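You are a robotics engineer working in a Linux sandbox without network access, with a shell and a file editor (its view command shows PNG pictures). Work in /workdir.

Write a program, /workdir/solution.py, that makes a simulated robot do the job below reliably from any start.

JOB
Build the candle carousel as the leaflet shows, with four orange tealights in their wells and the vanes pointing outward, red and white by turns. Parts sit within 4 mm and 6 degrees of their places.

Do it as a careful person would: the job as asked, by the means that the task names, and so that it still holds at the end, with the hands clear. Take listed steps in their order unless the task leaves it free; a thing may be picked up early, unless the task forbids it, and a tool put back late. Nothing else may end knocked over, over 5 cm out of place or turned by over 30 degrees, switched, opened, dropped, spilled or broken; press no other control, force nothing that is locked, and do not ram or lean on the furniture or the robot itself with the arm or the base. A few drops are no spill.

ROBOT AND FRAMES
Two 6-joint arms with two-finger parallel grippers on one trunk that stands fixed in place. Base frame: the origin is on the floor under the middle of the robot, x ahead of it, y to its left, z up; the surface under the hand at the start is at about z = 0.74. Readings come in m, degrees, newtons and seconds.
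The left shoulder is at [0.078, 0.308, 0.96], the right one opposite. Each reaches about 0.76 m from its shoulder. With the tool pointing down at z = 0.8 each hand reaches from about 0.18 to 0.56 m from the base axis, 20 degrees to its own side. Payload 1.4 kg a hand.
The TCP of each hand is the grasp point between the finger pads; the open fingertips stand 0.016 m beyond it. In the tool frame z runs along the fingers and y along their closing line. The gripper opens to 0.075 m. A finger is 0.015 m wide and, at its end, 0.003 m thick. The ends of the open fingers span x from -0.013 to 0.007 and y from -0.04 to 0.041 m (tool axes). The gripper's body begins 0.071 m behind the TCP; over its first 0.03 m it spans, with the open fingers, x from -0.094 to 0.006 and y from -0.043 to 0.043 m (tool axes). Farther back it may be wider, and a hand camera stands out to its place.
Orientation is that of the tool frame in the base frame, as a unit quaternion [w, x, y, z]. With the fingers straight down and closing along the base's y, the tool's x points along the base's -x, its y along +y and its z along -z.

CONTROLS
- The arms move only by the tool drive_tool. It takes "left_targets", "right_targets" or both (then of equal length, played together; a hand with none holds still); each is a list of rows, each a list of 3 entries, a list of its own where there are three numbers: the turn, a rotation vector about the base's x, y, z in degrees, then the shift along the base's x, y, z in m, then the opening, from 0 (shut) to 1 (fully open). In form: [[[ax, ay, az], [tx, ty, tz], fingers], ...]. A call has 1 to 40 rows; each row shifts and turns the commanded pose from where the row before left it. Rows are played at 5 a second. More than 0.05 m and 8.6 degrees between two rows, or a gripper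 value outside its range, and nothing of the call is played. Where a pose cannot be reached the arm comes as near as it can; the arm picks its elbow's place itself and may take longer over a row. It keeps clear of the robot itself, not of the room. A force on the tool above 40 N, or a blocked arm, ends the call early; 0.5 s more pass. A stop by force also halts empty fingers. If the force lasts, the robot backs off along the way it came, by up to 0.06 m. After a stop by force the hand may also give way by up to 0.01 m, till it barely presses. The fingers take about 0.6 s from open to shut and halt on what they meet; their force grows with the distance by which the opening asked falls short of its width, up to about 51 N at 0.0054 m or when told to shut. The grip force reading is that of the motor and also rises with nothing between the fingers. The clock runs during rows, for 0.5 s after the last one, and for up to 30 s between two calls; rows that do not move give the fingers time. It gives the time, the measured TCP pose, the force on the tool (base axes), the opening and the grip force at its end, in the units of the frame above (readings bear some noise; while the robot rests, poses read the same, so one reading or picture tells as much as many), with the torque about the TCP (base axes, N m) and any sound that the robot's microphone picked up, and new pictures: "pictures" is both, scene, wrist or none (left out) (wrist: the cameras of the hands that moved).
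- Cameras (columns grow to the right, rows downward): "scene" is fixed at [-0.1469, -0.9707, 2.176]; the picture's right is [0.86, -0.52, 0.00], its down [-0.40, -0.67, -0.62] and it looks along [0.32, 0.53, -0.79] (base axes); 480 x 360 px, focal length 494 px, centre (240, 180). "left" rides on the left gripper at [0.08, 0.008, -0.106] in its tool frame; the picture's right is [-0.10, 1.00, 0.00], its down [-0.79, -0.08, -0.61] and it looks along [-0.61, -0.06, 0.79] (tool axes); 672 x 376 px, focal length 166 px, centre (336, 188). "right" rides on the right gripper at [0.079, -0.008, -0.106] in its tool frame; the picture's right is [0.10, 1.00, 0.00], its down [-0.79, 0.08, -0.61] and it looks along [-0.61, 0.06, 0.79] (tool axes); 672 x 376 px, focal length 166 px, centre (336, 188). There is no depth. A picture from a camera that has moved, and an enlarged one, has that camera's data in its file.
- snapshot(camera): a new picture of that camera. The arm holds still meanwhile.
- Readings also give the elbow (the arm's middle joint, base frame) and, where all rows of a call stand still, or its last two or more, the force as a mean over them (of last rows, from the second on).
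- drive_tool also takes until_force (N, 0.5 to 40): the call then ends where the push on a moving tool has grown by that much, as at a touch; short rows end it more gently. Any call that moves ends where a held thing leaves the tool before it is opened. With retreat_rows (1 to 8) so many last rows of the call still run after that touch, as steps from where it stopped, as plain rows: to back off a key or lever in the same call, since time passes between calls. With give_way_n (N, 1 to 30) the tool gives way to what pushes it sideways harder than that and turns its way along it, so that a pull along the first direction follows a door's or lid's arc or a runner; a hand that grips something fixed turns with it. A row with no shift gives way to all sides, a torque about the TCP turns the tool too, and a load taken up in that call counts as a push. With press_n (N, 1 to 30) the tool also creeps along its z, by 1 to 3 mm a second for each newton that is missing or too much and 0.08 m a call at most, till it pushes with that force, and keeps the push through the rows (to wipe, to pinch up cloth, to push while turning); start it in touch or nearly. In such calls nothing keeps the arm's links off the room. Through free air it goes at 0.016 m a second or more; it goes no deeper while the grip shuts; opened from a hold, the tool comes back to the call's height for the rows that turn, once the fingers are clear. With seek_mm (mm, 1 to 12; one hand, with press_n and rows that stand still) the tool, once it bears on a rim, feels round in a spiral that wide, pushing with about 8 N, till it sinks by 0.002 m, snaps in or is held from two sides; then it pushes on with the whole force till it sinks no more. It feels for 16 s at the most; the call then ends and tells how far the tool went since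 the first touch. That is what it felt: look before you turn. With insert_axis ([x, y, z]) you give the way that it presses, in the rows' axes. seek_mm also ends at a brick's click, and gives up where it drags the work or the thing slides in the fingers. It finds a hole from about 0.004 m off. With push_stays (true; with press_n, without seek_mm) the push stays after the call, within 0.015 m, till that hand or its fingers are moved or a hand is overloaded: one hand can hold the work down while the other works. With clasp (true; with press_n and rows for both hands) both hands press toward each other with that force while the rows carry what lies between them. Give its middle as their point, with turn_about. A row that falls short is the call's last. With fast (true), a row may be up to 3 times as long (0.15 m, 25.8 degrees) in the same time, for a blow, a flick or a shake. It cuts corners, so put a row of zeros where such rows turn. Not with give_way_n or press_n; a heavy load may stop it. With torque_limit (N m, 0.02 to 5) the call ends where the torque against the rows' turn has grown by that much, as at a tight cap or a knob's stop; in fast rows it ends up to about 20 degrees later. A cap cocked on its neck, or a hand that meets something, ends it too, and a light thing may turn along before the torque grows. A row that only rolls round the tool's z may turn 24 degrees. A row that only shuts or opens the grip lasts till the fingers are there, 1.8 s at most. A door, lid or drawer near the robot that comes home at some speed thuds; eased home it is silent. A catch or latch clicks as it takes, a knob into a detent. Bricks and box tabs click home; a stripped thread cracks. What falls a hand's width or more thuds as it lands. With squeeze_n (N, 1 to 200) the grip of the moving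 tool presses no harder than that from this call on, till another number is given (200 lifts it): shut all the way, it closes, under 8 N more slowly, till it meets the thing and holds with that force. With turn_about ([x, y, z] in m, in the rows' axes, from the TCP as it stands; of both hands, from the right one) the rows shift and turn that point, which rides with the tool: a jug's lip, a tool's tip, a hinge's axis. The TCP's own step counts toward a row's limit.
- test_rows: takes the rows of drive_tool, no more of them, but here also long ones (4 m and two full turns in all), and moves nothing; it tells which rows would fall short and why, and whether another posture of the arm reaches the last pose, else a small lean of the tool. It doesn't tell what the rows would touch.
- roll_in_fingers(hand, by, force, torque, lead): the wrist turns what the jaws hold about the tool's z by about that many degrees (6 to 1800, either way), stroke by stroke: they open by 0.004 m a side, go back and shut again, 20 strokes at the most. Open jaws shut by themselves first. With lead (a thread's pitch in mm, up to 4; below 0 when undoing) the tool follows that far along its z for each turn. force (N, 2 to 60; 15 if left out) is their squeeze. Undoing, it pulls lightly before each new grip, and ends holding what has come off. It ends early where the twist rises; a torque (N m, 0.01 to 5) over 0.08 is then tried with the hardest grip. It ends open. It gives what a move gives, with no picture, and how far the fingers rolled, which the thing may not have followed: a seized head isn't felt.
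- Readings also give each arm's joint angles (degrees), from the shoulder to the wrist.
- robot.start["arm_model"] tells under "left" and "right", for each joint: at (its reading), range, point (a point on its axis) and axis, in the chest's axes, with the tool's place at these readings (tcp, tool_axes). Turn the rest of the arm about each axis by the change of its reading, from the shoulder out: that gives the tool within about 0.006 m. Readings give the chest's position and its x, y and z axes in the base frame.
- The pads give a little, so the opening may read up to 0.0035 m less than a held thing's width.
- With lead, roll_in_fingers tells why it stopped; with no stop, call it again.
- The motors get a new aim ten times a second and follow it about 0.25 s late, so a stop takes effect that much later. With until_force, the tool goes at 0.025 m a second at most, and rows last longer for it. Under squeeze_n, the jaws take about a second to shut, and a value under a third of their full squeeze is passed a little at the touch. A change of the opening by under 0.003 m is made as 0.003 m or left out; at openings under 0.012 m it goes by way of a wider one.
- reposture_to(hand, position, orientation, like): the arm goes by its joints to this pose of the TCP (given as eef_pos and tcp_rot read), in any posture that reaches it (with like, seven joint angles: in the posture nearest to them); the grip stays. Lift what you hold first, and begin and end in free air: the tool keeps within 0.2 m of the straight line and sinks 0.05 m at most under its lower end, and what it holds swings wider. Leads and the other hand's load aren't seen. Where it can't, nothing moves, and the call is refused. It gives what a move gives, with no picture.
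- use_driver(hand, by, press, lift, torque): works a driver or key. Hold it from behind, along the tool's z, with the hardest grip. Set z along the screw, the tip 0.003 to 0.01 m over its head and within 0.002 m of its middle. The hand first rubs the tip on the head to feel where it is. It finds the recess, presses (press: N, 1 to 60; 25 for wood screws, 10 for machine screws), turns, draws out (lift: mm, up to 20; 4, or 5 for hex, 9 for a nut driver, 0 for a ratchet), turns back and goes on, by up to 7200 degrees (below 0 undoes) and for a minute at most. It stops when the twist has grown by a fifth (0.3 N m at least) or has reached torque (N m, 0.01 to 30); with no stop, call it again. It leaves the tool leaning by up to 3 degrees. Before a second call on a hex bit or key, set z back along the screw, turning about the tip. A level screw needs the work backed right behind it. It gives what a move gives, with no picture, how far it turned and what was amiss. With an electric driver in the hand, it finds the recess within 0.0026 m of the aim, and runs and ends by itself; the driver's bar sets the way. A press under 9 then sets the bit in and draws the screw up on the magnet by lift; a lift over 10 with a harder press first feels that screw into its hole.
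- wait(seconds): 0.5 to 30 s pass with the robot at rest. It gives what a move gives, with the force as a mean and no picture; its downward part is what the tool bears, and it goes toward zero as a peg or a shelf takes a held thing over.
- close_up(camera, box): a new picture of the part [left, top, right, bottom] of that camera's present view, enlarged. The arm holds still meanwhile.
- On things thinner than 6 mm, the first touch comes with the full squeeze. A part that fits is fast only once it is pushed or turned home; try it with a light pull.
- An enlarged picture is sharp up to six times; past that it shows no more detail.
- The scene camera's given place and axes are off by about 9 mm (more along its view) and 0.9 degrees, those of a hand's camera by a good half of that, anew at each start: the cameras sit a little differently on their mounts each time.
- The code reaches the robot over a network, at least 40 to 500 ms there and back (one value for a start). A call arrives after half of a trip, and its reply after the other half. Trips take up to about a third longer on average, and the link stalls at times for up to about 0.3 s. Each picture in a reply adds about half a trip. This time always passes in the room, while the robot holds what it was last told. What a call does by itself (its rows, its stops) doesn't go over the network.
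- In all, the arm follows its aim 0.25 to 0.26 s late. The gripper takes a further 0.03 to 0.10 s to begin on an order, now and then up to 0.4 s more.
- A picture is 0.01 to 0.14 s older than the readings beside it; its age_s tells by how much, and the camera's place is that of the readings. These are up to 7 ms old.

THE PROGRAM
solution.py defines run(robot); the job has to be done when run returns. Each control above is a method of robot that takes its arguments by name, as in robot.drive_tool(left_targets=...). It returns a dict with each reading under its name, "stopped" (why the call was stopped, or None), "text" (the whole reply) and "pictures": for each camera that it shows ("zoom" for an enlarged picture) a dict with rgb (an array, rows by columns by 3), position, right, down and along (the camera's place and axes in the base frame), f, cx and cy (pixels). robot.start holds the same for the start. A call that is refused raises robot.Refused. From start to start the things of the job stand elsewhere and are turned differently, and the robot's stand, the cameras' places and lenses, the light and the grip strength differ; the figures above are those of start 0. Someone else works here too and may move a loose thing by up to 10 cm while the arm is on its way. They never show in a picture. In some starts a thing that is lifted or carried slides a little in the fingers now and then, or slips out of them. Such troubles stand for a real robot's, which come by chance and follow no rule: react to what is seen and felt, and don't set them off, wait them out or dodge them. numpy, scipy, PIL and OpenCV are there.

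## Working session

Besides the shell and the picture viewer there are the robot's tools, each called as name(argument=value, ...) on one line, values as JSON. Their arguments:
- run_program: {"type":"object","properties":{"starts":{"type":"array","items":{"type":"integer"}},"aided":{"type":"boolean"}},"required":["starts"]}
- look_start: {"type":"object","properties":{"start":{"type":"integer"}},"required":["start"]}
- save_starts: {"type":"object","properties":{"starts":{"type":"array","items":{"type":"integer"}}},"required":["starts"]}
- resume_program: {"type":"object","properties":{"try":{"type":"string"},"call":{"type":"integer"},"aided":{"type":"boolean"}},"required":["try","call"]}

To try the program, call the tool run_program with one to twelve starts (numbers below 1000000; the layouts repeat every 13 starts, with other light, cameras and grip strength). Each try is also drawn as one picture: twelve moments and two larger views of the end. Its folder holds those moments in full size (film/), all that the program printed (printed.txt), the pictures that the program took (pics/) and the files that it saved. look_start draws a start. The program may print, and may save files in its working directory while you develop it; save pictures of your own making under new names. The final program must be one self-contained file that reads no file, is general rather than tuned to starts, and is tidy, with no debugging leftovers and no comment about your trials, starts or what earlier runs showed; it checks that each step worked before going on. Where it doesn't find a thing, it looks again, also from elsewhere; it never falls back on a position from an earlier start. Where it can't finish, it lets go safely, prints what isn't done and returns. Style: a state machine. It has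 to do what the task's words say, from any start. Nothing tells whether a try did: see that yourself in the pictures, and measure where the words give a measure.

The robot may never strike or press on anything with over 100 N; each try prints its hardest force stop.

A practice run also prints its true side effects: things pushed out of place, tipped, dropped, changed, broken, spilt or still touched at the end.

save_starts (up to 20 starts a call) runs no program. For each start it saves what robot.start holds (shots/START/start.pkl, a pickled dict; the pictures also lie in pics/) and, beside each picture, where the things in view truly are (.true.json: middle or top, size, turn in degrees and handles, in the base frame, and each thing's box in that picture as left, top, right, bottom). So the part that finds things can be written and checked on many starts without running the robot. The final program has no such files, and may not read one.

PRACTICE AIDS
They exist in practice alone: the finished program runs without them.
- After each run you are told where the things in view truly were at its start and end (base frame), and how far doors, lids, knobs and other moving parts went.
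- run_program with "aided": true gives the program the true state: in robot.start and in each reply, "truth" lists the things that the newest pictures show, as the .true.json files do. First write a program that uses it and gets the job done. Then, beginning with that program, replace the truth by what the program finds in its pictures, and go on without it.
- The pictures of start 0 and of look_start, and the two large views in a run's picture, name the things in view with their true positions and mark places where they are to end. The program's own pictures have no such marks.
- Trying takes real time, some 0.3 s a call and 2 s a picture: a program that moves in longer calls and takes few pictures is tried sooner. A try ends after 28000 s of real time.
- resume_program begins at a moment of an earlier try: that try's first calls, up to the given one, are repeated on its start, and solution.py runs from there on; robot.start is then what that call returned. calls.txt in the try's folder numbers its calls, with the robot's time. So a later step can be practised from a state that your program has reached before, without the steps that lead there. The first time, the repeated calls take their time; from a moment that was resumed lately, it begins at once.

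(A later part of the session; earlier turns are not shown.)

```bash
cd /workdir && cat src/i_skills.py
```

```text
# ---------------------------------------------------------------- what the hands can do

def tolerances(shift, turn, R=np.eye(3)):
    """Weights for an error in pose, from how much of it (mm, degrees) can be borne along the axes of R."""
    return np.linalg.inv(np.sqrt(doubt(shift, turn))) @ np.kron(np.eye(2), R.T)


def about(point, origin, covariance):
    """A covariance that is given at a point, restated at a frame's origin."""
    return carry(origin - point) @ covariance @ carry(origin - point).T


class Hands:
    """The skills of both arms."""

    def __init__(self, robot):
        self.robot, self.scene = robot, Scene(robot)

    def room(self, arm):
        other = arm.partner
        return Room(self.scene, arm, (other.q, other.width))

    def travel(self, arm, q):
        if np.isnan(q).any():
            raise Setback(f'the {arm.side} arm cannot reach')
        if np.abs(q - arm.q).max() > 1 * RAD:
            arm.move(self.room(arm).route(q, arm.width, arm.load), 0.03 if arm.held else 0.04)

    def park(self, arm):
        q = arm.solve(home_pose(arm))[0]
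        if np.abs(q - arm.q).max() > 8 * RAD:
            self.travel(arm, q)

    def face(self, arm, point, distance, rate, sights):
        self.travel(arm, vantage(self.scene, arm, point, distance, rate, sights))

    def nearer_arm(self, point):
        return min(self.scene.arms, key=lambda arm: np.linalg.norm(point - arm.shoulder))

    def sight_fingers(self, arm, width):
        """Measures where the fingers are in their camera's view."""
        arm.fingers(width)
        shape = jaws_shape(arm.width / MM)
        tips = apply(arm.T, [(x, y * arm.width / 2, z) for y in (1, -1) for x, z in ((6e-3, FINGERTIP), (6e-3, -0.03))])
        return self.scene.measure(arm, arm.look(tips, 0.02), arm, shape, 0.6)

    def calibrate(self, arm):
        """Looks at the base in very different postures, and at the fingers, to learn the arm's flaws."""
        scene, postures, sighted, widths = self.scene, [arm.q], 0, [0.03, 0.05, 0.075]

        def novelty(ways, q):
            unlike = np.linalg.norm((q[:, None] - np.array(postures)) * (1, 1, 1, 1, 1.2, 0.6), axis=2).min(1)
            return from_above(55)(ways, q) - 3 * np.minimum(unlike, 0.6 + 0.15 * sighted)

        for _ in range(12):
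            self.face(arm, scene.base.middle, 0.26, novelty, [scene.base.sight()])
            postures.append(arm.q)
            sighted += scene.sight_base(arm, scene.look(arm, scene.base, scene.base.corners))
            if widths and self.sight_fingers(arm, widths[-1]):
                widths.pop()
            if sighted >= 6 and not widths:
                break
        if sighted < 4 or len(widths) > 2:
            raise Setback(f'the {arm.side} camera does not make out the base or the fingers')

    def search_spot(self, point, half, ways=(), anywhere=False):
        """Searches a square of the table for all that is missing, from another side than the ways; gives its own."""
        scene, arm = self.scene, self.nearer_arm(point)
        zone = np.array([(point[0] + x, point[1] + y, TABLE + 0.03) for x in (-half, 0, half) for y in (-half, 0, half)])
        self.park(arm.partner)
        self.face(arm, zone[4], 0.08 + 1.6 * half, from_above(62, ways, 35), [(zone, None)])
        view = arm.look(zone, 0.01)
        for thing in scene.of_kind(*FLAT):
            if thing.known:
                scene.measure(arm, view, thing, thing.shape, 0.65)
        scene.scan(arm, view, anywhere=anywhere)
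        return unit(zone[4] - view.eye)

    def inspect(self, arm, thing):
        """Looks at a loose thing from near by and from two sides; tells whether it is there.
        Where the picture suits another pose better than the one believed, that one is taken."""
        scene, views = self.scene, []
        for _ in range(4):
            ways = [unit(thing.middle - view.eye) for view in views]
            self.face(arm, thing.middle, 0.14 + 0.7 * thing.shape.radius, from_above(52, ways), [thing.sight()])
            view = scene.look(arm, thing, thing.corners, 0.02)
            followed = bool(views) and scene.track(arm, view, thing, doubt(3, 5))
            both = [view] + (views[-2:] + [view]) * bool(views)
            mark = scene.judge(thing, thing.T, [view], doubt(1, 1))[0] if followed else 0
            guesses = [thing.T] + scene.guesses(view, thing, apply(thing.T, thing.kind.heart))
            best, T = max((scene.judge(thing, T, both) for T in guesses), key=lambda m: m[0])
            note('inspect', thing.kind.name, round(mark, 2), round(best, 2))
            if max(mark, best) < 0.7 * thing.kind.mark:
                return False
            if best > mark + 0.03:
                mark, T = best, thing.kind.nearest(T, thing.T)
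                thing.reset(T, None, doubt(2, 3) if views else scene.first_doubt(thing.kind, view, T))
                followed = scene.measure(arm, view, thing, thing.shape)
            views.append(view)
            if followed and len(views) > 1 and mark > thing.kind.mark - 0.02 * len(views):
                scene.settle(thing)
                return True
        return False

    def look_round(self, arm, part):
        """Makes sure of the loose things near a part; those that have gone are no longer known."""
        scene, balls = self.scene, self.room(arm).balls
        near = [t for t in scene.loose() if t.known and t is not part and np.linalg.norm(t.middle - part.middle) < 0.13]
        view = arm.look(np.vstack([t.corners for t in near])) if near else None
        for thing in near:
            points, _ = thing.sight()
            if view.inside(view.project(points)[0]).all() and hidden_share(scene, arm, arm.T, balls, points, thing) < 0.25:
                thing.known = scene.track(arm, view, thing, doubt(3, 6))

    def reach_in(self, arm, part, grip, opening, guide, slack):
        """Brings the open fingers to a grip on the part, with the camera on the guide: the part or what bears it."""
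        arm.fingers(opening)
        self.travel(arm, arm.solve(backed(part.T @ grip.G, STANDOFF))[0])
        for distance in (0.014, 0):
            if not self.scene.track(arm, self.scene.look(arm, guide, guide.corners), guide, slack):
                raise Setback(f'the {guide.kind.name} is not where it was')
            arm.glide(backed(part.T @ grip.G, distance))
        for _ in range(6):
            if not arm.nudge(arm.T[:3, 3], gap(arm.T, part.T @ grip.G), tolerances((1.2, 1.5, 1), 4, arm.T[:3, :3])):
                break

    def take(self, arm, part, grip):
        """Shuts the fingers on the part."""
        self.reach_in(arm, part, grip, grip.wide, part, doubt(2, 3))
        note('grasp', arm, part, grip)
        arm.fingers(0, part.kind.squeeze)
        note('width', round(arm.width / MM, 1), round(grip.width / MM, 1))
        if not grip.fits(arm.width):
            arm.fingers(grip.wide)
            part.loosen(doubt(4, 8))
            raise Setback(f'the fingers missed the {part.kind.name}')

    def own(self, arm, part, grip):
        """From now on the part rides in the hand, centred and squared by the pads."""
        part.attach(arm)
        pinch = apply(part.local @ grip.G, (0, 0, FINGERTIP - 0.004))
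        across = grip.G[:3, 1]
        if grip.askew and (arm.width < 0.0095 or (arm.width < 0.0122 and abs(across[2]) > 0.8)):
            across = np.sign(across) * (EY if arm.width < 0.0095 else EZ)
        local = turn_about(pinch, swing(part.local[:3, :3] @ across, EY)) @ part.local
        local = shifted(local, -pinch[1] * EY)
        covariance = doubt(2, 10) if grip.askew else doubt((1.2, 0.4, 1.2), (1.2, 3, 1.2))
        part.reset(local, arm, about(pinch, local[:3, 3], covariance))
        arm.held, arm.grip = part, grip

    def feel_held(self, arm):
        if not arm.grip.fits(arm.width):
            raise Setback(f'the {arm.held.kind.name} is no longer in the grip')

    def sight_held(self, arm, view, holder, tries=20):
        """Measures the part in the holder's hand, which may have slid in the fingers; more tries search farther."""
        part = holder.held
        slide = doubt(3, 15) if holder.grip.askew else doubt((4, 0.6, 4), (3, 10, 3))
        return self.scene.track(arm, view, part, about(FINGERTIP * EZ, part.local[:3, 3], slide * tries / 20), tries)

    def check_held(self, arm):
        """After a move: the part is still in the hand, and where. If need be, the other camera comes to look."""
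        scene, part, helper = self.scene, arm.held, arm.partner
        self.feel_held(arm)
        part.loosen(about(FINGERTIP * EZ, part.local[:3, 3], doubt((0.4, 0.1, 0.4), (0.3, 0.8, 0.3))))
        view = scene.look(arm, part, part.corners, 0.012)
        if self.sight_held(arm, view, arm) or self.sight_held(arm, view, arm, 80):
            return
        self.face(helper, part.middle, 0.18, from_above(30, [unit(part.middle - view.eye)]), [part.sight()])
        if not self.sight_held(helper, scene.look(helper, part, part.corners, 0.03), arm, 120):
            raise Vanished(f'the {part.kind.name} does not show in the hand')

    def pick_up(self, arm, part, grip):
        self.take(arm, part, grip)
        self.own(arm, part, grip)
        arm.glide(shifted(arm.T, STANDOFF * EZ), 0.006, wholly=False)
        self.check_held(arm)

    def pass_on(self, giver, grip, meeting):
        """Hands the held part to the other arm."""
        taker, part = giver.partner, giver.held
        self.park(taker)
        self.travel(giver, giver.solve(meeting)[0])
        self.check_held(giver)
        self.take(taker, part, grip)
        giver.fingers(giver.grip.loose)
        self.own(taker, part, grip)
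        giver.held = None
        giver.withdraw()
        self.park(giver)
        self.check_held(taker)

    def sight_host(self, arm, view, host):
        if host in self.scene.of_kind(*PLAY):
            return self.scene.track(arm, view, host, PLAY[host.kind])
        return self.scene.measure(arm, view, host, host.shape)

    def watch(self, arm, holder, seat):
        """One picture of the held part at its seat; tells whether both were made out."""
        scene, part, host = self.scene, holder.held, seat.host
        near = [p for p in part.corners if np.linalg.norm(p - seat.mouth) < 0.13]
        view = scene.look(arm, host, [*near, *(seat.mouth + 0.035 * np.vstack([np.eye(3), -np.eye(3)]))])
        found = self.sight_host(arm, view, host)
        if self.sight_held(arm, view, holder) and found:
            return True
        if host.kind is BASE and not found:
            scene.sight_base(arm, scene.look(arm, host, host.corners, 0.08))
        return False

    def steer(self, arm, seat, spin, height, weights):
        """One step that takes the held part toward that height over its seated pose; tells whether one was needed."""
        part, (T, slant) = arm.held, seat.course(arm, arm.q, height)
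        tip, shear = apply(part.T, seat.tip), np.eye(6)
        shear[:2, 2] = -slant[:2]
        step = carry(tip - part.T[:3, 3]) @ gap(part.T, T @ spin)
        note('steer', round((height - seat.depth) / MM), shear @ step / np.repeat([MM, RAD], 3))
        return arm.nudge(tip, step, weights @ shear)

    def line_up(self, arm, seat, spin):
        """Brings the part's tip to just over the mouth of its seat. One camera alone is unsure of depth,
        so the other arm's camera watches from the side."""
        part, helper = arm.held, arm.partner
        self.park(helper)
        q, grip = arm.q, spin @ inv(part.local)
        for _ in range(2):
            q = arm.solve(seat.course(arm, q, seat.depth + HOVER)[0] @ grip)[0]
        self.travel(arm, q)
        self.check_held(arm)
        self.watch(arm, arm, seat)
        weights = tolerances((seat.leeway, seat.leeway, 2), (1.1, 1.1, 2 if part.kind in VANES else 30))
        ways, seen, height = [unit(seat.mouth - arm.camera.T[:3, 3])], False, 0.006
        for _ in range(10):
            if not seen:
                sights = [thing.sight(seat.mouth) for thing in (part, seat.host)]
                self.face(helper, seat.mouth + 0.008 * EZ, 0.15, from_above(30, ways[:1], 75, ways[1:]), sights)
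                ways.append(unit(seat.mouth - helper.camera.T[:3, 3]))
            seen = self.watch(helper, arm, seat)
            self.watch(arm, arm, seat)
            if self.off_axis(seat, part) > 0.025:
                raise Setback(f'the place for the {part.kind.name} is not where it was')
            steps = 0
            while seen and steps < 9 and self.steer(arm, seat, spin, seat.depth + height, weights):
                steps += 1
            if steps:
                arm.relax()
            elif seen and height < 0.006:
                return
            height = 0.004 if seen else height
        raise Setback(f'the {part.kind.name} cannot be lined up with its place')

    def height_over(self, seat, part):
        return (apply(inv(seat.T) @ part.T, seat.tip) - seat.tip)[2]

    def off_axis(self, seat, part):
        return np.linalg.norm(apply(inv(seat.T) @ part.T, seat.tip)[:2])

    def lower(self, arm, seat, spin):
        """Lowers the lined-up part into its seat, till it is home or goes no farther."""
        part, stalls = arm.held, 0
        note('enter', arm, part, seat)
        while stalls < 4 and self.height_over(seat, part) > seat.fall + 0.0005:
            height = self.height_over(seat, part)
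            inside = seat.depth - height
            goal = max(min(height - 0.8 * min(inside, 0.025), seat.depth) - 0.003, seat.fall - 0.0015)
            leeway = max(seat.leeway, 1.2 * (inside > 0.002))
            shifts, turns = (leeway, leeway, 0.7 + 0.15 * max(goal, 0) / MM), (1.4, 1.4, 3 if part.kind in VANES else 30)
            self.steer(arm, seat, spin, goal, tolerances(shifts, turns))
            self.feel_held(arm)
            stalls += self.height_over(seat, part) > 0.7 * height + 0.3 * goal
        note('pushed', arm, part, seat)
        arm.relax()

    def insert(self, arm, seat, spin):
        """Lowers the part until the cameras show it home. One that sticks well inside is better let go than pulled."""
        part = arm.held
        for _ in range(3):
            self.lower(arm, seat, spin)
            if seat.host.kind in PLAY:
                seat.host.loosen(PLAY[seat.host.kind] / 4)
            for eye in (arm.partner, arm):
                self.watch(eye, arm, seat)
            note('pushed', arm, part, seat)
            height = self.height_over(seat, part)
            if height < min(seat.fall + 0.0018, seat.depth - 0.0015):
                return
            if height > seat.depth - 0.0015:
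                break
        if height > seat.depth - 0.006:
            raise Setback(f'the {part.kind.name} does not go in')

    def let_go(self, arm, host=None):
        part, arm.held = arm.held, None
        part.attach(host)
        part.loosen(doubt(1.5, 3))
        arm.fingers(arm.grip.loose)
        arm.withdraw()

    def lay_down(self, arm):
        self.park(arm.partner)
        T = resting_place(self.scene, arm)
        self.travel(arm, arm.solve(shifted(T, STANDOFF * EZ))[0])
        arm.glide(T, 0.005)
        self.let_go(arm)

    def sits(self, seat, part):
        """Whether the part is believed to be in its seat, within the play that it has there."""
        shift = np.linalg.norm(apply(part.T, seat.tip) - apply(seat.T, seat.tip))
        turn = part.kind.turn_between(part.T, seat.T) if part.kind in VANES else angle(part.T[:3, 2], seat.T[:3, 2])
        note('seated', part, seat, (shift / MM, turn / RAD))
        return shift < (0.0035 if part.kind is TREE else 0.0028) and turn < 5.5 * RAD

    def confirm(self, seat, part):
        """Looks whether a part sits in its seat: first from where the hands are, then from other sides."""
        scene, ways = self.scene, []
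        for attempt in range(3):
            seen = 0
            for arm in scene.arms:
                if attempt:
                    rate = from_above(40, ways[-1:], 60, ways[:-1])
                    self.face(arm, part.middle, 0.13 + 0.7 * part.shape.radius, rate, [part.sight(), seat.host.sight(seat.mouth)])
                view = scene.look(arm, part, [*part.corners, *(seat.mouth + 0.04 * np.vstack([np.eye(3), -np.eye(3)]))])
                ways.append(unit(part.middle - view.eye))
                self.sight_host(arm, view, seat.host)
                seen += scene.track(arm, view, part, doubt(2, 5))
            if seen and self.sits(seat, part):
                return True
            if not seen and part.kind in VANES:
                self.sight_rotor(self.scene.arms[attempt % 2], seat.host)
        return False

    def sight_rotor(self, arm, hub):
        """Finds how the hub is turned: roughly from its vanes, then from its sockets."""
        scene, vanes = self.scene, [t for t in self.scene.of_kind(*VANES) if t.parent is hub]
        rim = np.array([hub.T[:3, 3] + 0.105 * heading(a) for a in np.arange(12) * math.pi / 6])
        self.face(arm, hub.T[:3, 3], 0.19, from_above(55), [(rim, None), hub.sight()])
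        view, masks = arm.look(rim), [(jaws(a.width).pieces + PALM.pieces[:2], a.T) for a in scene.arms]

        def agreement(spin):
            with hub.supposed_turned(spin):
                return sum(likeness(view, vane.kind, vane.T, masks) for vane in vanes) - 0.03 * abs(spin)

        spin = max(np.arange(-180, 180, 4) * RAD, key=agreement)
        note('rotor', round(spin / RAD), round(agreement(spin), 2), len(vanes))
        hub.local = hub.local @ pose(rot(EZ * spin))
        hub.loosen(PLAY[HUB])
        if not self.sight_host(arm, view, hub):
            raise Setback('the hub is not made out')

    def turn_hub(self, hub, turn):
        """Straddles a seated vane with open fingers and swings the hub round by it, as far as the arm can."""
        arm, vane, grip, reach = fork_for(self.scene, hub, turn)
        note('fork', arm.side, round(turn / RAD), round(reach / RAD))
        self.park(arm.partner)
        self.reach_in(arm, vane, grip, grip.loose, hub, PLAY[HUB])
        arm.move(list(arm.solve(swept(vane.T @ grip.G, hub, reach)[1][1:])[0]), 0.008)
        hub.local = hub.local @ pose(rot(EZ * (reach - np.sign(reach) * 5 * RAD)))
        arm.withdraw()
        self.sight_rotor(arm, hub)
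```

```bash
cd /workdir && cat src/j_job.py
```

```text
# ---------------------------------------------------------------- the job, as a state machine

def seats_of(scene):
    """All places, in the leaflet's order of steps."""
    base, spindle, hub = (scene.of_kind(kind)[0] for kind in (BASE, SPINDLE, HUB))
    return [[Seat(TEALIGHT, base, well, 0, 6.2, 0.6, 3) for well in WELLS],
            [Seat(SPINDLE, base, (0, 0, 0), 0, 20, 1.0, 0.5)],
            [Seat(TREE, spindle, (0, 0, 150), 0, 130, 1.3, 1.5)],
            [Seat(HUB, spindle, (0, 0, 150), -30, 17, 1.0, 0.5)],
            [Seat(VANES[k % 2], hub, SOCKET_RADIUS * heading(a), -13.5, 13.5, 0.7, turn=a) for k, a in enumerate(SOCKETS)],
            [Seat(FINIAL, hub, (0, 0, 0), -10, 10, 0.9)]]


class Job(Hands):
    """Each state is a method that gives the next state, or None at the end."""

    MOST_SETBACKS, MOST_IN_A_ROW = 60, 14
    ROUNDS = [(depth, limit) for limit in (1.8, 3.3, 4.5, 6.5, 7.5, 9, 12, 99) for depth in range(3) if limit > 1.5 + 2 * depth]

    def __init__(self, robot):
        super().__init__(robot)
        self.steps, self.hub = seats_of(self.scene), self.scene.of_kind(HUB)[0]
        self.uncalibrated = list(self.scene.arms)
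        self.arm = self.part = self.seats = self.seat = self.spin = self.turn = self.trouble = None
        self.shunned, self.last_seen = {thing: [] for thing in self.scene.things}, {}
        self.setbacks = self.in_a_row = self.with_this_grip = self.reviews = 0

    def run(self, state):
        while state:
            note('state', self, state)
            try:
                state = state()
            except (Setback, self.robot.Refused) as trouble:
                note('setback', trouble)
                self.trouble, self.setbacks, self.in_a_row = trouble, self.setbacks + 1, self.in_a_row + 1
                hopeless = self.setbacks > self.MOST_SETBACKS or self.in_a_row > self.MOST_IN_A_ROW
                state = self.finish if hopeless else self.recover

    def open_seats(self, kind=None):
        """The empty places of the first step that isn't done."""
        for step in self.steps:
            if not all(seat.part for seat in step):
                return [seat for seat in step if not seat.part and kind in (None, seat.kind)]
        return []

    def spots(self, thing):
        """Squares of the table in which to look for a thing, the likeliest first: middle, half size, off the boards too."""
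        base = self.scene.base.middle
        if thing.kind is LEAFLET:
            yield from [(base + (0.2, 0, 0), 0.18, False)] * 2
            return
        if thing in self.last_seen:
            yield from [(self.last_seen[thing], half, True) for half in (0.13, 0.07, 0.17)]
        for x, y, half in [(0, 0, 0.17)] + [(x, y, 0.11) for x in (-0.11, 0.11) for y in (-0.08, 0.08)] + [(0, 0, 0.17)]:
            yield self.scene.beside_base(thing.kind) + (x, y, 0), half, self.scene.surveyed
        if thing.kind not in FLAT:
            side = np.sign(self.scene.beside_base(thing.kind)[1] - base[1])
            for y, x in itertools.product((0, 0.22, 0.44, -0.22, -0.44), (0.35, 0.57)):
                yield np.array([x, base[1] + y * side, TABLE]), 0.12, True

    def search(self, thing):
        ways = {}
        for point, half, anywhere in self.spots(thing):
            if not thing.known:
                with contextlib.suppress(Setback):
                    ways.setdefault(half, []).append(self.search_spot(point, half, ways.get(half, [])[-1:], anywhere))

    def lose(self, thing):
        thing.attach(None)
        thing.known, self.last_seen[thing] = False, np.array([*thing.middle[:2], TABLE])

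    def get_bearings(self):
        """Finds the base, and learns on it how each arm and its camera truly stand."""
        scene, arm = self.scene, self.uncalibrated[0]
        for each in sorted(scene.arms, key=lambda a: -a.sign * a.T[1, 3]):
            self.park(each)
        lookout = (0.33, (0.25, 0.15, 0.33)[self.in_a_row % 3] * arm.sign, 1.06)
        self.travel(arm, arm.solve(pose(frame(-EZ, -EX) @ rot(-EY * 15 * RAD), lookout))[0])
        arm.cast = arm.view(self.robot.snapshot(camera=arm.side)['pictures'][arm.side]).table_cast(WORK_AREA[130:300, 80:170])
        view = arm.look([(x, y * arm.sign, TABLE) for x in (0.33, 0.62) for y in (-0.2, 0.3)], 0)
        if scene.base.known:
            scene.sight_base(arm, view)
        else:
            scene.scan(arm, view, [BASE])
        if not scene.base.known:
            raise Setback('the base is not found')
        self.calibrate(arm)
        self.uncalibrated.pop(0)
        return self.get_bearings if self.uncalibrated else self.survey

    def survey(self):
        scene = self.scene
        for thing in sorted(scene.things, key=lambda t: t.kind is LEAFLET):
            self.search(thing)
        note('missing', [t.kind.name for t in scene.things if not t.known])
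        note('things', scene)
        scene.surveyed = True
        return self.choose

    def best_plan(self, parts, rounds):
        """The part, the seat and the turn of the hub of the first plan that is good enough, or None.
        Each round gives a number of hand-overs and a limit to the cost. The wells are filled from the far side,
        as the hand leans over the near ones."""
        shoulder = self.nearer_arm(parts[0].middle).shoulder
        seats = sorted(self.open_seats(), key=lambda seat: -np.linalg.norm(seat.mouth - shoulder))
        turns = [0] if seats[0].kind not in VANES else [0, 60] if len(seats) == 6 else sorted(range(-150, 181, 30), key=abs)
        planners = {part: Planner(self.scene, part, self.shunned[part]) for part in parts}

        @functools.lru_cache(maxsize=None)
        def cost(depth, turn, seat, part):
            with self.hub.supposed_turned(turn * RAD):
                plan = part.kind is seat.kind and planners[part].toward([seat]).pick(depth)
            return plan[0] - 0.5 * (turn == 0) if plan else np.inf

        for (depth, limit), turn, seat, part in itertools.product(rounds, turns, seats, parts):
            if cost(depth, turn, seat, part) < limit:
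                note('plan', part.kind.name, depth, round(cost(depth, turn, seat, part), 2), turn)
                return part, seat, turn * RAD
        return None

    def choose(self):
        """Settles on the next part: one that needs no hand-over, if there is such a one."""
        scene, seats = self.scene, self.open_seats()
        if not seats:
            return self.review
        needed = [t for t in scene.loose() if t.kind in [seat.kind for seat in seats]]
        for thing in needed:
            self.search(thing)
        loose = sorted((t for t in needed if t.known), key=lambda t: (len(self.shunned[t]), t.middle[0]))
        if not loose:
            self.in_a_row += 4
            raise Setback(f'the {needed[0].kind.name} is not found')
        plan = not self.in_a_row and len(loose) > 1 and self.best_plan(loose, self.ROUNDS[:2])
        self.part = plan[0] if plan else loose[0]
        return self.locate

    def locate(self):
        """Takes a close look at the part and at what lies round it."""
        part, arm = self.part, self.nearer_arm(self.part.middle)
        self.park(arm.partner)
        if not self.inspect(arm, part):
            self.lose(part)
            raise Setback(f'the {part.kind.name} is not where it was')
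        note('things', self.scene, part)
        known = [t for t in self.scene.loose() if t.known]
        self.look_round(arm, part)
        for thing in known:
            if not thing.known:
                note('gone', thing.kind.name)
                self.lose(thing)
                self.search(thing)
        return self.plan

    def plan(self):
        """Settles on the part's seat, and on how the hub is to stand for it."""
        plan = self.best_plan([self.part], self.ROUNDS)
        if not plan:
            return self.rake
        self.seats, self.turn = [plan[1]], plan[2]
        return self.turn_rotor if self.turn else self.pick

    def rake(self):
        """Pushes a part that offers no grip to another place."""
        self.shunned[self.part].append(np.eye(4))
        raise Setback(f'no grip is found for the {self.part.kind.name}')

    def turn_rotor(self):
        """Turns the hub; while it has no vanes, it is enough to count its sockets from another one."""
        hub = self.hub
        goal = hub.local @ pose(rot(EZ * self.turn))
        if len(self.open_seats()) == 6:
            hub.local = goal
        for _ in range(4):
            turn = gap(hub.local, goal)[5]
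            if abs(turn) > 18 * RAD:
                self.turn_hub(hub, turn)
        return self.pick

    def pick(self):
        part = self.part
        planner = Planner(self.scene, part, self.shunned[part])
        for self.seats in (self.seats, self.open_seats(part.kind)):
            plan = cheapest(planner.toward(self.seats).pick)
            if plan:
                break
        else:
            raise Setback(f'no grip is found for the {part.kind.name}')
        _, self.arm, grip = plan
        self.shunned[part].append(grip.source.G)
        self.with_this_grip = 0
        self.park(self.arm.partner)
        self.pick_up(self.arm, part, grip)
        return self.carry

    def carry(self):
        """Goes to the seat if the grip will do for that; else passes the part to the other hand."""
        arm, part = self.arm, self.part
        square = arm.grip.askew and abs(part.local[1, 1]) > 0.99
        held = Grip(inv(part.local), min(arm.grip.width, arm.width + 0.003), good=arm.grip.good or square)
        planner = Planner(self.scene, part).toward(self.seats)

        def plan_for(depth):
            if depth:
                return planner.hand_over(arm, held, depth)
            cost, j = planner.fittings(arm, [held], 2.5).best(0)
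            return (cost, None, planner.places[j]) if held.good and cost < np.inf else None

        plan = cheapest(plan_for)
        if not plan and self.seats != self.open_seats(part.kind):
            self.seats = self.open_seats(part.kind)
            return self.carry
        if not plan:
            return self.put_aside
        note('carry', round(plan[0], 2), 'hand over' if plan[1] else 'fit')
        if not plan[1]:
            self.seat, self.spin = plan[2]
            return self.fit
        self.pass_on(arm, *plan[1:])
        self.arm, self.with_this_grip = arm.partner, self.with_this_grip + 0.5
        return self.carry if self.with_this_grip < 4 else self.put_aside

    def put_aside(self):
        """Lays the part down, so as to take it up in a better way."""
        self.lay_down(self.arm)
        raise Setback(f'the {self.part.kind.name} had to be laid down')

    def fit(self):
        self.line_up(self.arm, self.seat, self.spin)
        self.insert(self.arm, self.seat, self.spin)
        self.let_go(self.arm, self.seat.host)
        return self.check

    def check(self):
        part, seat = self.part, self.seat
        seat.part = part.seat = None
        if not self.confirm(seat, part):
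            part.attach(None)
            raise Setback(f'the {part.kind.name} does not sit in its place')
        seat.part, part.seat = part, seat
        self.in_a_row = 0
        return self.review if self.reviews and not self.open_seats() else self.choose

    def review(self):
        """Looks the whole carousel over; what is not clearly in its place gets a closer check."""
        scene, ways = self.scene, []
        self.reviews += 1
        unsure = [seat for step in self.steps for seat in step if seat.kind not in (SPINDLE, HUB)]
        middle = (self.hub.middle + scene.base.middle) / 2
        for arm, elevation in zip(scene.arms * 2, (55, 55, 30, 30)):
            if unsure:
                self.park(arm.partner)
                self.face(arm, middle, 0.25, from_above(elevation, ways, 40), [seat.part.sight() for seat in unsure])
                view = arm.look(np.vstack([seat.part.corners for seat in unsure] + [self.hub.corners]), 0.015)
                ways.append(unit(middle - view.eye))
                scene.measure(arm, view, scene.base, scene.base.shape)
                self.sight_host(arm, view, self.hub)
                unsure = [s for s in unsure if not (scene.track(arm, view, s.part, doubt(1, 2)) and self.sits(s, s.part))]
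        note('unsure', [s.kind.name for s in unsure])
        if unsure and self.reviews < 4:
            self.seat, self.part = unsure[0], unsure[0].part
            return self.check
        return self.finish

    def recover(self):
        """After a setback: finds out what the hands have, draws them clear, and takes the job up again."""
        scene, part = self.scene, self.part
        for arm in scene.arms:
            arm.relax()
        holder = next((arm for arm in scene.arms if arm.held), None)
        if holder and (not holder.grip.fits(holder.width) or (isinstance(self.trouble, Vanished) and holder.width < 0.003)):
            holder.held = None
            self.lose(part)
            holder.fingers(holder.grip.loose)
        for arm in scene.arms:
            if not arm.held and self.room(arm).slack(arm.q, arm.width) < 0.004:
                with contextlib.suppress(Setback):
                    arm.withdraw()
        if holder and holder.held:
            self.arm, self.with_this_grip = holder, self.with_this_grip + 1
            if self.seat and self.seat.kind is part.kind and self.off_axis(self.seat, part) < 0.02:
                rise = self.seat.depth + HOVER - self.height_over(self.seat, part)
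                holder.glide(shifted(holder.T, np.clip(rise, 0.002, 0.16) * self.seat.T[:3, 2]), 0.006, wholly=False)
            return self.carry if self.with_this_grip < 4 else self.put_aside
        if self.uncalibrated or not scene.surveyed:
            return self.get_bearings if self.uncalibrated else self.survey
        if part and part.parent and not part.seat:
            return self.check
        if any(seat.part for seat in self.steps[4]) and self.in_a_row % 3:
            self.sight_rotor(scene.arms[self.in_a_row % 2], self.hub)
        return self.choose

    def finish(self):
        """Lays down what is still held, takes the hands away, and tells what isn't done."""
        for arm in sorted(self.scene.arms, key=lambda arm: not arm.held):
            for step in [self.lay_down] * bool(arm.held) + [self.park]:
                with contextlib.suppress(Setback, self.robot.Refused):
                    step(arm)
        missing = [seat.kind.name for step in self.steps for seat in step if not seat.part]
        print(f'Not in place: {", ".join(missing)} ({self.trouble}).' if missing else 'The carousel is built.')


def run(robot):
    job = Job(robot)
    job.run(job.get_bearings)
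```

```bash
cd /workdir && cat src/h_plan.py
```

```text
# ---------------------------------------------------------------- keeping clear

TRANSIT, BULK = 0.012, 0.006
TRUNK = [block((-100, -560, 700), (182, 560, 840), 50), block((-100, -360, 800), (110, 360, 905), 50),
         block((-150, -110, 900), (90, 110, 1500), 50)]
UNSURVEYED = block((100, -900, 700), (900, 900, 915), 30)
YONDER = [block((-50, -600, 0), (500, -115, 70), 20), block((-500, 600, 0), (500, 800, 700), 30),
          block((180, -250, 0), (500, 300, 300), 20)]


class Room:
    """What an arm has to keep clear of. partner gives the other arm's joints and opening, if it counts.
    A load is a shape with its pose in the tool frame."""

    def __init__(self, scene, arm, partner=None, skip=None):
        self.arm, self.balls = arm, np.zeros((0, 3))
        things = [t for t in scene.things if t.known and t is not skip and t is not arm.held]
        if not partner:
            things = [t for t in things if t is not arm.partner.held]
        solids = [(t.shape, t.T, BULK * (t.kind is LEAFLET)) for t in things] + [(s, np.eye(4), BULK) for s in TRUNK]
        if not scene.surveyed:
            solids.append((UNSURVEYED, np.eye(4), BULK))
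        if partner:
            T, self.balls = arm.partner.balls(partner[0])
            solids += [(jaws(partner[1]), T, 0.001), (PALM, T, BULK)]
        self.sure = len(solids)
        leaflet, board = scene.of_kind(LEAFLET)[0], scene.of_kind(VANE_BOARD)[0]
        for zone, beside in zip(YONDER, (board, scene.base, None if leaflet.known else scene.base)):
            if beside and beside.known:
                solids.append((zone, pose(None, [*beside.T[:2, 3], TABLE]), 0))
        self.solids, self.inverses = solids, [inv(T) for _, T, _ in solids]
        self.middles = np.array([apply(T, shape.middle) for shape, T, _ in solids])
        self.radii = np.array([shape.radius + extra for shape, _, extra in solids])

    def near(self, points, reach, count):
        far = np.linalg.norm(self.middles[:count, None] - points, axis=2).min(1)
        return np.flatnonzero(far < self.radii[:count] + reach)

    def slack(self, q, width, load=None, enough=0.025):
        """How far the arm is from touching anything; bulky parts are to stay a little farther off."""
        T, balls = self.arm.balls(q)
        least = min(enough, (balls[:, 2] - Arm.RADII).min() - TABLE - BULK)
        bodies = [(jaws(width), T, 0), (PALM, T, BULK)] + ([(load[0], T @ load[1], 0)] if load else [])
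        for shape, B, extra in bodies:
            least = min(least, apply(B, shape.corners)[:, 2].min() - TABLE - extra)
            for others, radii in ((self.balls, Arm.RADII[:len(self.balls)]), (balls[:7], Arm.RADII[:7])):
                least = min(least, shape.distance(apply(inv(B), others), least + BULK, radii) - BULK)
            for i in self.near(apply(B, shape.middle), shape.radius + least + extra, None if extra else self.sure):
                other, O, more = self.solids[i]
                least = min(least, clearance(shape, B, other, O, least + extra + more) - extra - more)
        for i in self.near(balls, Arm.RADII.max() + least + BULK, None):
            least = min(least, self.solids[i][0].distance(apply(self.inverses[i], balls), least + BULK, Arm.RADII) - BULK)
        apart = np.linalg.norm(balls[:, None] - self.balls, axis=2) - Arm.RADII[:, None] - Arm.RADII[:len(self.balls)]
        return min(least, apart.min(initial=1) - 2 * BULK)

    def free_line(self, A, B, width, margins, load=None):
        """Whether the tool can go straight from A to B; margins gives the slack needed at both ends (mm)."""
        step = gap(A, B)
        shares = np.linspace(0, 1, int(np.linalg.norm(step[:3]) / 0.012) + 2)
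        q, room = self.arm.solve(np.array([nudged(A, s * step) for s in shares]))
        needs = np.interp(shares, (0, 1), margins) * MM
        return room.min() > 1.5 * RAD and all(self.slack(p, width, load, need + 1e-4) >= need for p, need in zip(q, needs))

    def waypoints(self, A, B):
        """Joint angles of poses by which the tool might get from A to B."""
        vias = [shifted(T, h * EZ) for T in (A, B) for h in (0.02, 0.05, 0.1, 0.16)] + [home_pose(self.arm)]
        vias += [backed(T, d) for T in (A, B) for d in (0.03, 0.07)]
        vias += [shifted(T, d * heading(k * math.pi / 3)) for T in (A, B) for d in (0.04, 0.1) for k in range(6)]
        middle = (A[:3, 3] + B[:3, 3]) / 2
        places = middle * (1, 1, 0) + RANDOM.uniform((-0.17, -0.15, 0.9), (0.05, 0.15, 1.13), (50, 3))
        q, room = self.arm.solve(np.concatenate([vias, poses(hand_turns(self.arm, middle, 50), places)]))
        return q[room > 2 * RAD]

    def route(self, goal, width, load=None):
        """A free way to the joint angles goal, as the corners of a path; a narrow one only if no wide one is found."""
        arm = self.arm
        ends = [(arm.pose_at(q), self.slack(q, width, load)) for q in (arm.q, goal)]

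        def spread(A, B):
            step = gap(A, B)
            return np.linalg.norm(step[:3]) + 0.15 * np.linalg.norm(step[3:])

        def spare(q, margin):
            T = arm.pose_at(q)
            slack = self.slack(q, width, load)
            return slack if slack >= min(margin, *(s - 0.001 + 12 * margin * spread(E, T) for E, s in ends)) else None

        def passable(a, b, margin):
            marks = [arm.pose_at(q) for q in np.linspace(a, b, 5)]
            length, s = sum(map(spread, marks, marks[1:])) + 1e-6, 0.0
            while s < 1:
                slack = spare(b + s * (a - b), margin)
                if slack is None:
                    return False
                s += max(0.005, slack - 0.004) / length
            return True

        for margin in (TRANSIT, 0.007, 0.004, 0.002):
            nodes = np.vstack([arm.q, goal, self.waypoints(ends[0][0], ends[1][0])])
            usable = functools.lru_cache(maxsize=None)(lambda i: i == 1 or spare(nodes[i], margin) is not None)
            path = shortest_way(nodes, lambda i, j: usable(j) and passable(nodes[i], nodes[j], margin))
            if path:
                return path
        raise Setback(f'no free way for the {arm.side} arm')


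def shortest_way(nodes, linked, tries=400):
    """The postures on the shortest way from the first of the nodes to the second, or None."""
    far = np.linalg.norm((nodes[:, None] - nodes) * (1, 1, 0.8, 0.5, 0.5, 0.3), axis=2) + 0.05
    ways, queue = {0: []}, [(far[0, j] + far[j, 1], far[0, j], j, 0) for j in range(1, len(nodes))]
    heapq.heapify(queue)
    while queue and tries and 1 not in ways:
        _, cost, i, before = heapq.heappop(queue)
        if i not in ways:
            tries -= 1
            if linked(before, i):
                ways[i] = ways[before] + [nodes[i]]
                for j in set(range(len(nodes))) - set(ways):
                    heapq.heappush(queue, (cost + far[i, j] + far[j, 1], cost + far[i, j], j, i))
    return ways.get(1)


def home_pose(arm):
    return pose(frame(-EZ, -heading(0.25 * arm.sign)) @ rot(-EY * 10 * RAD), (0.27, 0.36 * arm.sign, 1.03))


def hand_turns(arm, point, count, low=(-15, -45, -100), high=(95, 45, 100)):
    """Random orientations of the tool near a point: leaning outward, leaning aside and rolled, in degrees."""
    angles = RANDOM.uniform(low, high, (count, 3)) * (-RAD, RAD, RAD)
    return frame(-EZ, (arm.shoulder - point) * (1, 1, 0)) @ Rotation.from_euler('YXZ', angles).as_matrix()


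def strain(q, room, care=1.0):
    """How awkward postures are: near the joints' ends, across the trunk, with the wrist bent aside, or stretched out,
    which counts by the care that the work takes, since a stretched arm follows small steps poorly."""
    turn, _, elbow, _, aside, roll = np.moveaxis(q / RAD, -1, 0)
    cost = np.exp(-room / (7 * RAD)) * 2 + (np.maximum(turn - 40, 0) / 25) ** 2 + ((aside - 90) / 55) ** 2
    cost += (roll / 150) ** 2 + care * (np.maximum(70 - elbow, 0) / 30) ** 2
    return np.where(room > 4.5 * RAD, cost, np.inf)


# ---------------------------------------------------------------- where to look from

def vantage(scene, arm, point, distance, rate, sights, tries=30):
    """Joint angles from which the arm's camera sees the point. rate(ways, q) gives the cost of lines of sight;
    each sight is some points that are to show, and the thing to which they belong."""
    count, other = 4000, arm.partner
    R, lens = hand_turns(arm, point, count), arm.lens(np.eye(4))
    ways = np.einsum('nij,nj->ni', R, lens.rays(RANDOM.uniform((0.27, 0.14), (0.73, 0.4), (count, 2)) * lens.size))
    farther = RANDOM.uniform(1, 1.4, count)
    T = poses(R, point - ways * distance * farther[:, None] - R @ lens.eye)
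    q, room = arm.solve(T)
    uv = lens.project((np.vstack([points[:12] for points, _ in sights]) - T[:, None, :3, 3]) @ R)[0]
    cost = np.nan_to_num(rate(ways, q) + 0.2 * np.linalg.norm(q - arm.q, axis=1)) + 0.3 * strain(q, room) + 0.6 * farther
    cost += 3 * (1 - lens.inside(uv, 5).mean(1)) + np.where(T[:, 2, 3] > TABLE + 0.1, 0, np.inf)
    space, found = Room(scene, arm, (other.q, other.width)), []
    for i in np.argsort(cost)[:600]:
        if cost[i] == np.inf or len(found) == tries or (found and cost[i] > min(found)[0]):
            break
        if space.slack(q[i], arm.width, arm.load, 0.016) > 0.015:
            found.append((cost[i] + 3 * max(hidden_share(scene, arm, T[i], space.balls, *sight) for sight in sights), i))
    if not found:
        raise Setback(f'the {arm.side} arm finds no place to look from')
    return q[min(found)[1]]


def hidden_share(scene, arm, T, balls, X, thing):
    """How many of the points X of a thing would be hidden by others with the tool at T."""
    eye = arm.lens(T).eye
    rays = unit(X - eye)
    along = np.clip(rays @ (balls - eye).T, 0, np.linalg.norm(X - eye, axis=1)[:, None])
    hidden = (np.linalg.norm(eye + along[..., None] * rays[:, None] - balls, axis=2) < Arm.RADII).any(1)
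    for shape, B in scene.blockers(thing, arm) + [(jaws(arm.width), T)]:
        hidden |= shape.hides(apply(inv(B), X), apply(inv(B), eye))
    return hidden.sum() / max(len(X), 1)


def from_above(elevation, others=(), apart=50, tried=()):
    """Rates lines of sight: they are to look down by about that many degrees, to differ from the others
    by the angle apart, and a little from those that were tried."""
    def rate(ways, q):
        cost = ((np.arcsin(-ways[:, 2]) / RAD - elevation) / 25) ** 2
        for other, least in [(way, apart) for way in others] + [(way, 30) for way in tried]:
            cost += 4 * (1 - np.minimum(np.arccos(np.abs(ways @ other).clip(0, 1)) / (least * RAD), 1)) ** 2
        return cost
    return rate


# ---------------------------------------------------------------- how to get a part to its seat

SPINS = np.array([pose(rot(EZ * a * RAD)) for a in range(0, 360, 10)])


class Seat:
    """A place on a host. The part's tip (a height on its axis) goes in at the mouth by depth, if it is aimed to within
    leeway; it is let go when it has no more than fall to go. All are given in mm."""

    def __init__(self, kind, host, mouth, tip, depth, leeway, fall=0.0, turn=0.0):
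        self.kind, self.host, self.part = kind, host, None
        self.tip, self.depth, self.leeway, self.fall = tip * MM * EZ, depth * MM, leeway, fall * MM
        self.local = pose(rot(EZ * turn), np.array(mouth) * MM - self.tip - self.depth * EZ)

    @property
    def T(self):
        return self.host.T @ self.local

    @property
    def mouth(self):
        return apply(self.T, self.tip + self.depth * EZ)

    def raised(self, height):
        return self.T @ pose(None, height * EZ)

    def course(self, arm, q, height):
        """The part's pose at a height over the seat, and the slant of its way. Through the mouth it goes on the arc
        that the shoulder gives alone, which leaves the other joints exact; it comes upright when it is well inside."""
        _, points, axes = arm.chain.links(q)
        speed, over = cross(axes[1], self.mouth - points[1]), height - self.depth + 0.0005
        slant = speed / speed[2] if over > -0.0045 else EZ
        T = shifted(self.raised(height), (slant - EZ) * over)
        lean = max(over + min(0.55 * (self.depth - self.fall), 0.011), 0) / speed[2]
        return turn_about(apply(T, self.tip), axes[1] * lean) @ T, slant


def spins_of(kind):
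    return SPINS[:1] if kind in VANES else SPINS


class Choices:
    """For each of some grips, the best of some poses of the part at which an arm can hold it, worked out when asked.
    clear(grip, j, T) tells whether pose number j, with the tool at T, is free."""

    def __init__(self, arm, grips, places, rise, clear, care, ease=0.0):
        self.grips, self.clear, self.found = grips, clear, {}
        self.tools = places @ np.array([g.G for g in grips])[:, None]
        ends = map(arm.solve, (self.tools, shifted(self.tools, rise * EZ)))
        self.costs = np.maximum(*(strain(q, room + ease, care) for q, room in ends)) + [[g.cost] for g in grips]
        self.least = self.costs.min(1)

    def best(self, i):
        """The cost and the number of the pose for grip i; the cost is infinite if there is none."""
        if i not in self.found:
            order = [j for j in np.argsort(self.costs[i])[:24] if self.costs[i, j] < np.inf]
            free = ((self.costs[i, j], j) for j in order if self.clear(self.grips[i], j, self.tools[i, j]))
            self.found[i] = next(free, (np.inf, None))
        return self.found[i]

    def possible(self, count):
        """The numbers of the best grips that will do."""
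        order = [i for i in np.argsort(self.least) if self.least[i] < np.inf]
        return list(itertools.islice((i for i in order if self.best(i)[0] < np.inf), count))


class Planner:
    """Finds the grips, and hand-overs if need be, by which one part gets to one of some seats."""

    def __init__(self, scene, part, shunned=()):
        self.scene, self.part, self.shunned = scene, part, shunned
        self.grips, self.spins = grips_of(part.kind), spins_of(part.kind)
        self.rooms = {arm: Room(scene, arm, skip=part) for arm in scene.arms}
        self.starts = {arm: self.pickings(arm) for arm in scene.arms}
        self.places = self.endings = None

    def toward(self, seats):
        self.places = [(seat, spin) for seat in seats for spin in self.spins]
        self.endings = {arm: self.fittings(arm, self.grips) for arm in self.scene.arms}
        return self

    def fittings(self, arm, grips, ease=0):
        """The ways to fit the part; ease cuts the margins, for a grip that has turned out a little unlike its plan."""
        room, margins = Room(self.scene, arm, skip=self.part), (1 - ease, 1.5 - ease)

        def clear(grip, j, T):
            seat = self.places[j][0]
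            hover = shifted(T, (seat.depth + HOVER) * seat.T[:3, 2])
            return (room.free_line(T, hover, grip.width + 0.004, margins)
                    and room.free_line(T, backed(T, STANDOFF), grip.loose, margins))

        choices = Choices(arm, grips, np.array([seat.raised(0.7 * seat.fall) @ spin for seat, spin in self.places]),
                          self.places[0][0].depth + HOVER, clear, 5, ease * RAD)
        choices.least[[not grip.good for grip in grips]] = np.inf
        return choices

    def pickings(self, arm):
        room = self.rooms[arm]

        def clear(grip, j, T):
            return (room.free_line(T, backed(T, STANDOFF), grip.wide, (0.3, 5))
                    and room.free_line(T, shifted(T, STANDOFF * EZ), grip.width, (0.3, 3)))

        choices = Choices(arm, self.grips, self.part.T @ self.spins, STANDOFF, clear, 1.5)
        for G in self.shunned:
            alike = np.array([grip.resembles(G) for grip in self.grips])
            choices.least += 1.5 * alike
            choices.costs += 1.5 * alike[:, None]
        return choices

    def meeting(self, giver, held, prices):
        """The best way to pass the part from the grip held into one of the other arm's grips, which have their prices:
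        (cost, the grip, the giver's tool pose), or None."""
        taker, count = giver.partner, 1000
        grips = [g.turned(a * RAD) for g in prices for a in range(0, 360, 20)] if len(self.spins) > 1 else prices
        grips = [g for g in grips if hands_apart(held, g)]
        if not grips:
            return None
        places = RANDOM.uniform((0.3, -0.17, 0.86), (0.45, 0.17, 1.06), (count, 3))
        A = poses(hand_turns(giver, places.mean(0), count, (-10, -50, -110), (100, 50, 110)), places)
        B = (A @ inv(held.G))[:, None] @ np.array([g.G for g in grips])
        qa, room = giver.solve(A)
        qb, other_room = taker.solve(B)
        cost = (strain(qa, room) + 2 * (places[:, 2] - 0.86))[:, None] + strain(qb, other_room)
        cost += [prices[g.source] + 1 for g in grips]
        fifth = np.partition(cost, 4, axis=0)[4]
        cost[cost > fifth] = np.inf
        for i, j in zip(*np.unravel_index(np.argsort(cost, None)[:90], cost.shape)):
            if cost[i, j] == np.inf:
                break
            grip = grips[j]
            if (self.rooms[giver].slack(qa[i], held.wide, (self.part.shape, inv(held.G))) > TRANSIT
                    and Room(self.scene, taker, (qa[i], held.width), self.part).free_line(
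                        B[i, j], backed(B[i, j], STANDOFF), grip.wide, (1, 4))
                    and Room(self.scene, giver, (qb[i, j], grip.width), self.part).free_line(
                        A[i], backed(A[i], STANDOFF), held.loose, (0, 2))):
                return cost[i, j], grip, A[i]
        return None

    def hand_over(self, giver, held, depth):
        """A meeting from which the part can be fitted after depth hand-overs in all, or None."""
        ends = self.endings[giver.partner]
        if depth == 1:
            return self.meeting(giver, held, {self.grips[i]: ends.best(i)[0] for i in ends.possible(14)})
        goals = [self.grips[i] for i in self.endings[giver].possible(14)]
        grips = [g for g in self.grips if goals and not g.askew and (len(self.spins) > 1 or any(hands_apart(g, e) for e in goals))]
        for _ in range(8):
            first = self.meeting(giver, held, {g: g.cost for g in grips})
            if not first:
                break
            second = self.hand_over(giver.partner, first[1], 1)
            if second:
                return first[0] + second[0], *first[1:]
            grips = [g for g in grips if not g.resembles(first[1].source.G)]
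        return None

    def pick(self, depth):
        """The cost, the arm and the grip with which to take the part up for depth hand-overs, or None."""
        options = []
        for arm, picks in self.starts.items():
            ends = self.endings[arm]
            least = picks.least + (0 if depth else ends.least)
            for i in picks.possible(6 // depth) if depth else np.argsort(least):
                if least[i] >= min([np.inf] + [option[0] for option in options]):
                    break
                cost, j = picks.best(i)
                if cost < np.inf:
                    grip = self.grips[i].turned(j * 10 * RAD)
                    rest = self.hand_over(arm, grip, depth) if depth else ends.best(i)
                    options += [(cost + rest[0], arm, grip)] if rest and rest[0] < np.inf else []
        return min(options, key=lambda option: option[0], default=None)


def cheapest(plan_for):
    """The plan that costs least; more hand-overs are only tried while they might pay."""
    best = None
    for depth in range(3):
        if not best or best[0] > 1 + 2 * depth:
            best = min(filter(None, (best, plan_for(depth))), key=lambda plan: plan[0], default=None)
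    return best


@functools.lru_cache(maxsize=30000)
def hands_apart(held, grip):
    """Whether a hand can come and take the grip while another has the grip held."""
    if grip.G[:3, 2] @ held.G[:3, 2] > 0.5:
        return False
    return (clearance(jaws(held.loose), held.G, jaws(grip.wide), grip.G, 0.004) > 0.003
            and clearance(PALM, held.G, PALM, grip.G, 0.016) > 0.015)


def swept(T, hub, turn):
    """The poses through which T passes as it is turned with the hub."""
    steps = np.linspace(0, turn, int(abs(turn) / (5 * RAD)) + 2)
    return steps, np.array([turn_about(hub.T[:3, 3], hub.T[:3, 2] * a) @ T for a in steps])


def fork_for(scene, hub, turn):
    """The arm, the seated vane and the grip with which the hub can be swung farthest toward the turn, and how far."""
    options = []
    for arm, vane, grip in itertools.product(scene.arms, scene.of_kind(*VANES), grips_of(RED_VANE)):
        if vane.seat and grip.good:
            steps, tools = swept(vane.T @ grip.G, hub, turn)
            costs = np.maximum.accumulate(strain(*arm.solve(tools)))
            costs += grip.cost + 2.5 * np.abs(steps - turn)
            k = np.argmin(costs)
            if costs[k] < np.inf and abs(steps[k]) > 15 * RAD:
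                options.append((costs[k], arm, vane, grip, steps[k]))
    for _, arm, vane, grip, reach in sorted(options, key=lambda option: option[0])[:150]:
        free = True
        for step in (0, reach, reach / 2):
            with hub.supposed_turned(step):
                T = vane.T @ grip.G
                free = free and Room(scene, arm, skip=vane).free_line(T, backed(T, STANDOFF), grip.loose, (2, 3))
        if free:
            return arm, vane, grip, reach
    raise Setback('no way is found to turn the hub')


def resting_place(scene, arm):
    """The tool's pose for laying the held part down on a free spot, as low and as upright as may be."""
    part, count, base = arm.held, 4000, scene.base.middle
    places = RANDOM.uniform((0.32, base[1] - 0.33, 0), (0.48, base[1] + 0.33, 0), (count, 3))
    T = poses(hand_turns(arm, places.mean(0), count, (-15, -60, -120), (80, 60, 120)), places)
    upward = (T @ part.local)[:, 2]
    lowest = (upward[:, :3] @ part.shape.corners.T).min(1)
    T[:, 2, 3] = TABLE + RANDOM.choice((0.003, 0.012), count) - lowest - upward[:, 3]
    cost = strain(*arm.solve(T)) + 100 * (T[:, 2, 3] + upward[:, 3] + upward[:, :3] @ part.shape.middle)
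    cost += 8 * np.arccos(upward[:, 2].clip(-1, 1)) * (part.kind in (TEALIGHT, TREE, HUB, *VANES))
    room = Room(scene, arm)
    for i in np.argsort(cost)[:1500]:
        if (cost[i] < np.inf and room.free_line(T[i], shifted(T[i], STANDOFF * EZ), arm.grip.wide, (2, 12), arm.load)
                and room.free_line(T[i], backed(T[i], STANDOFF), arm.grip.wide, (2, 4))):
            return T[i]
    raise Setback(f'no free spot is found for the {part.kind.name}')
```

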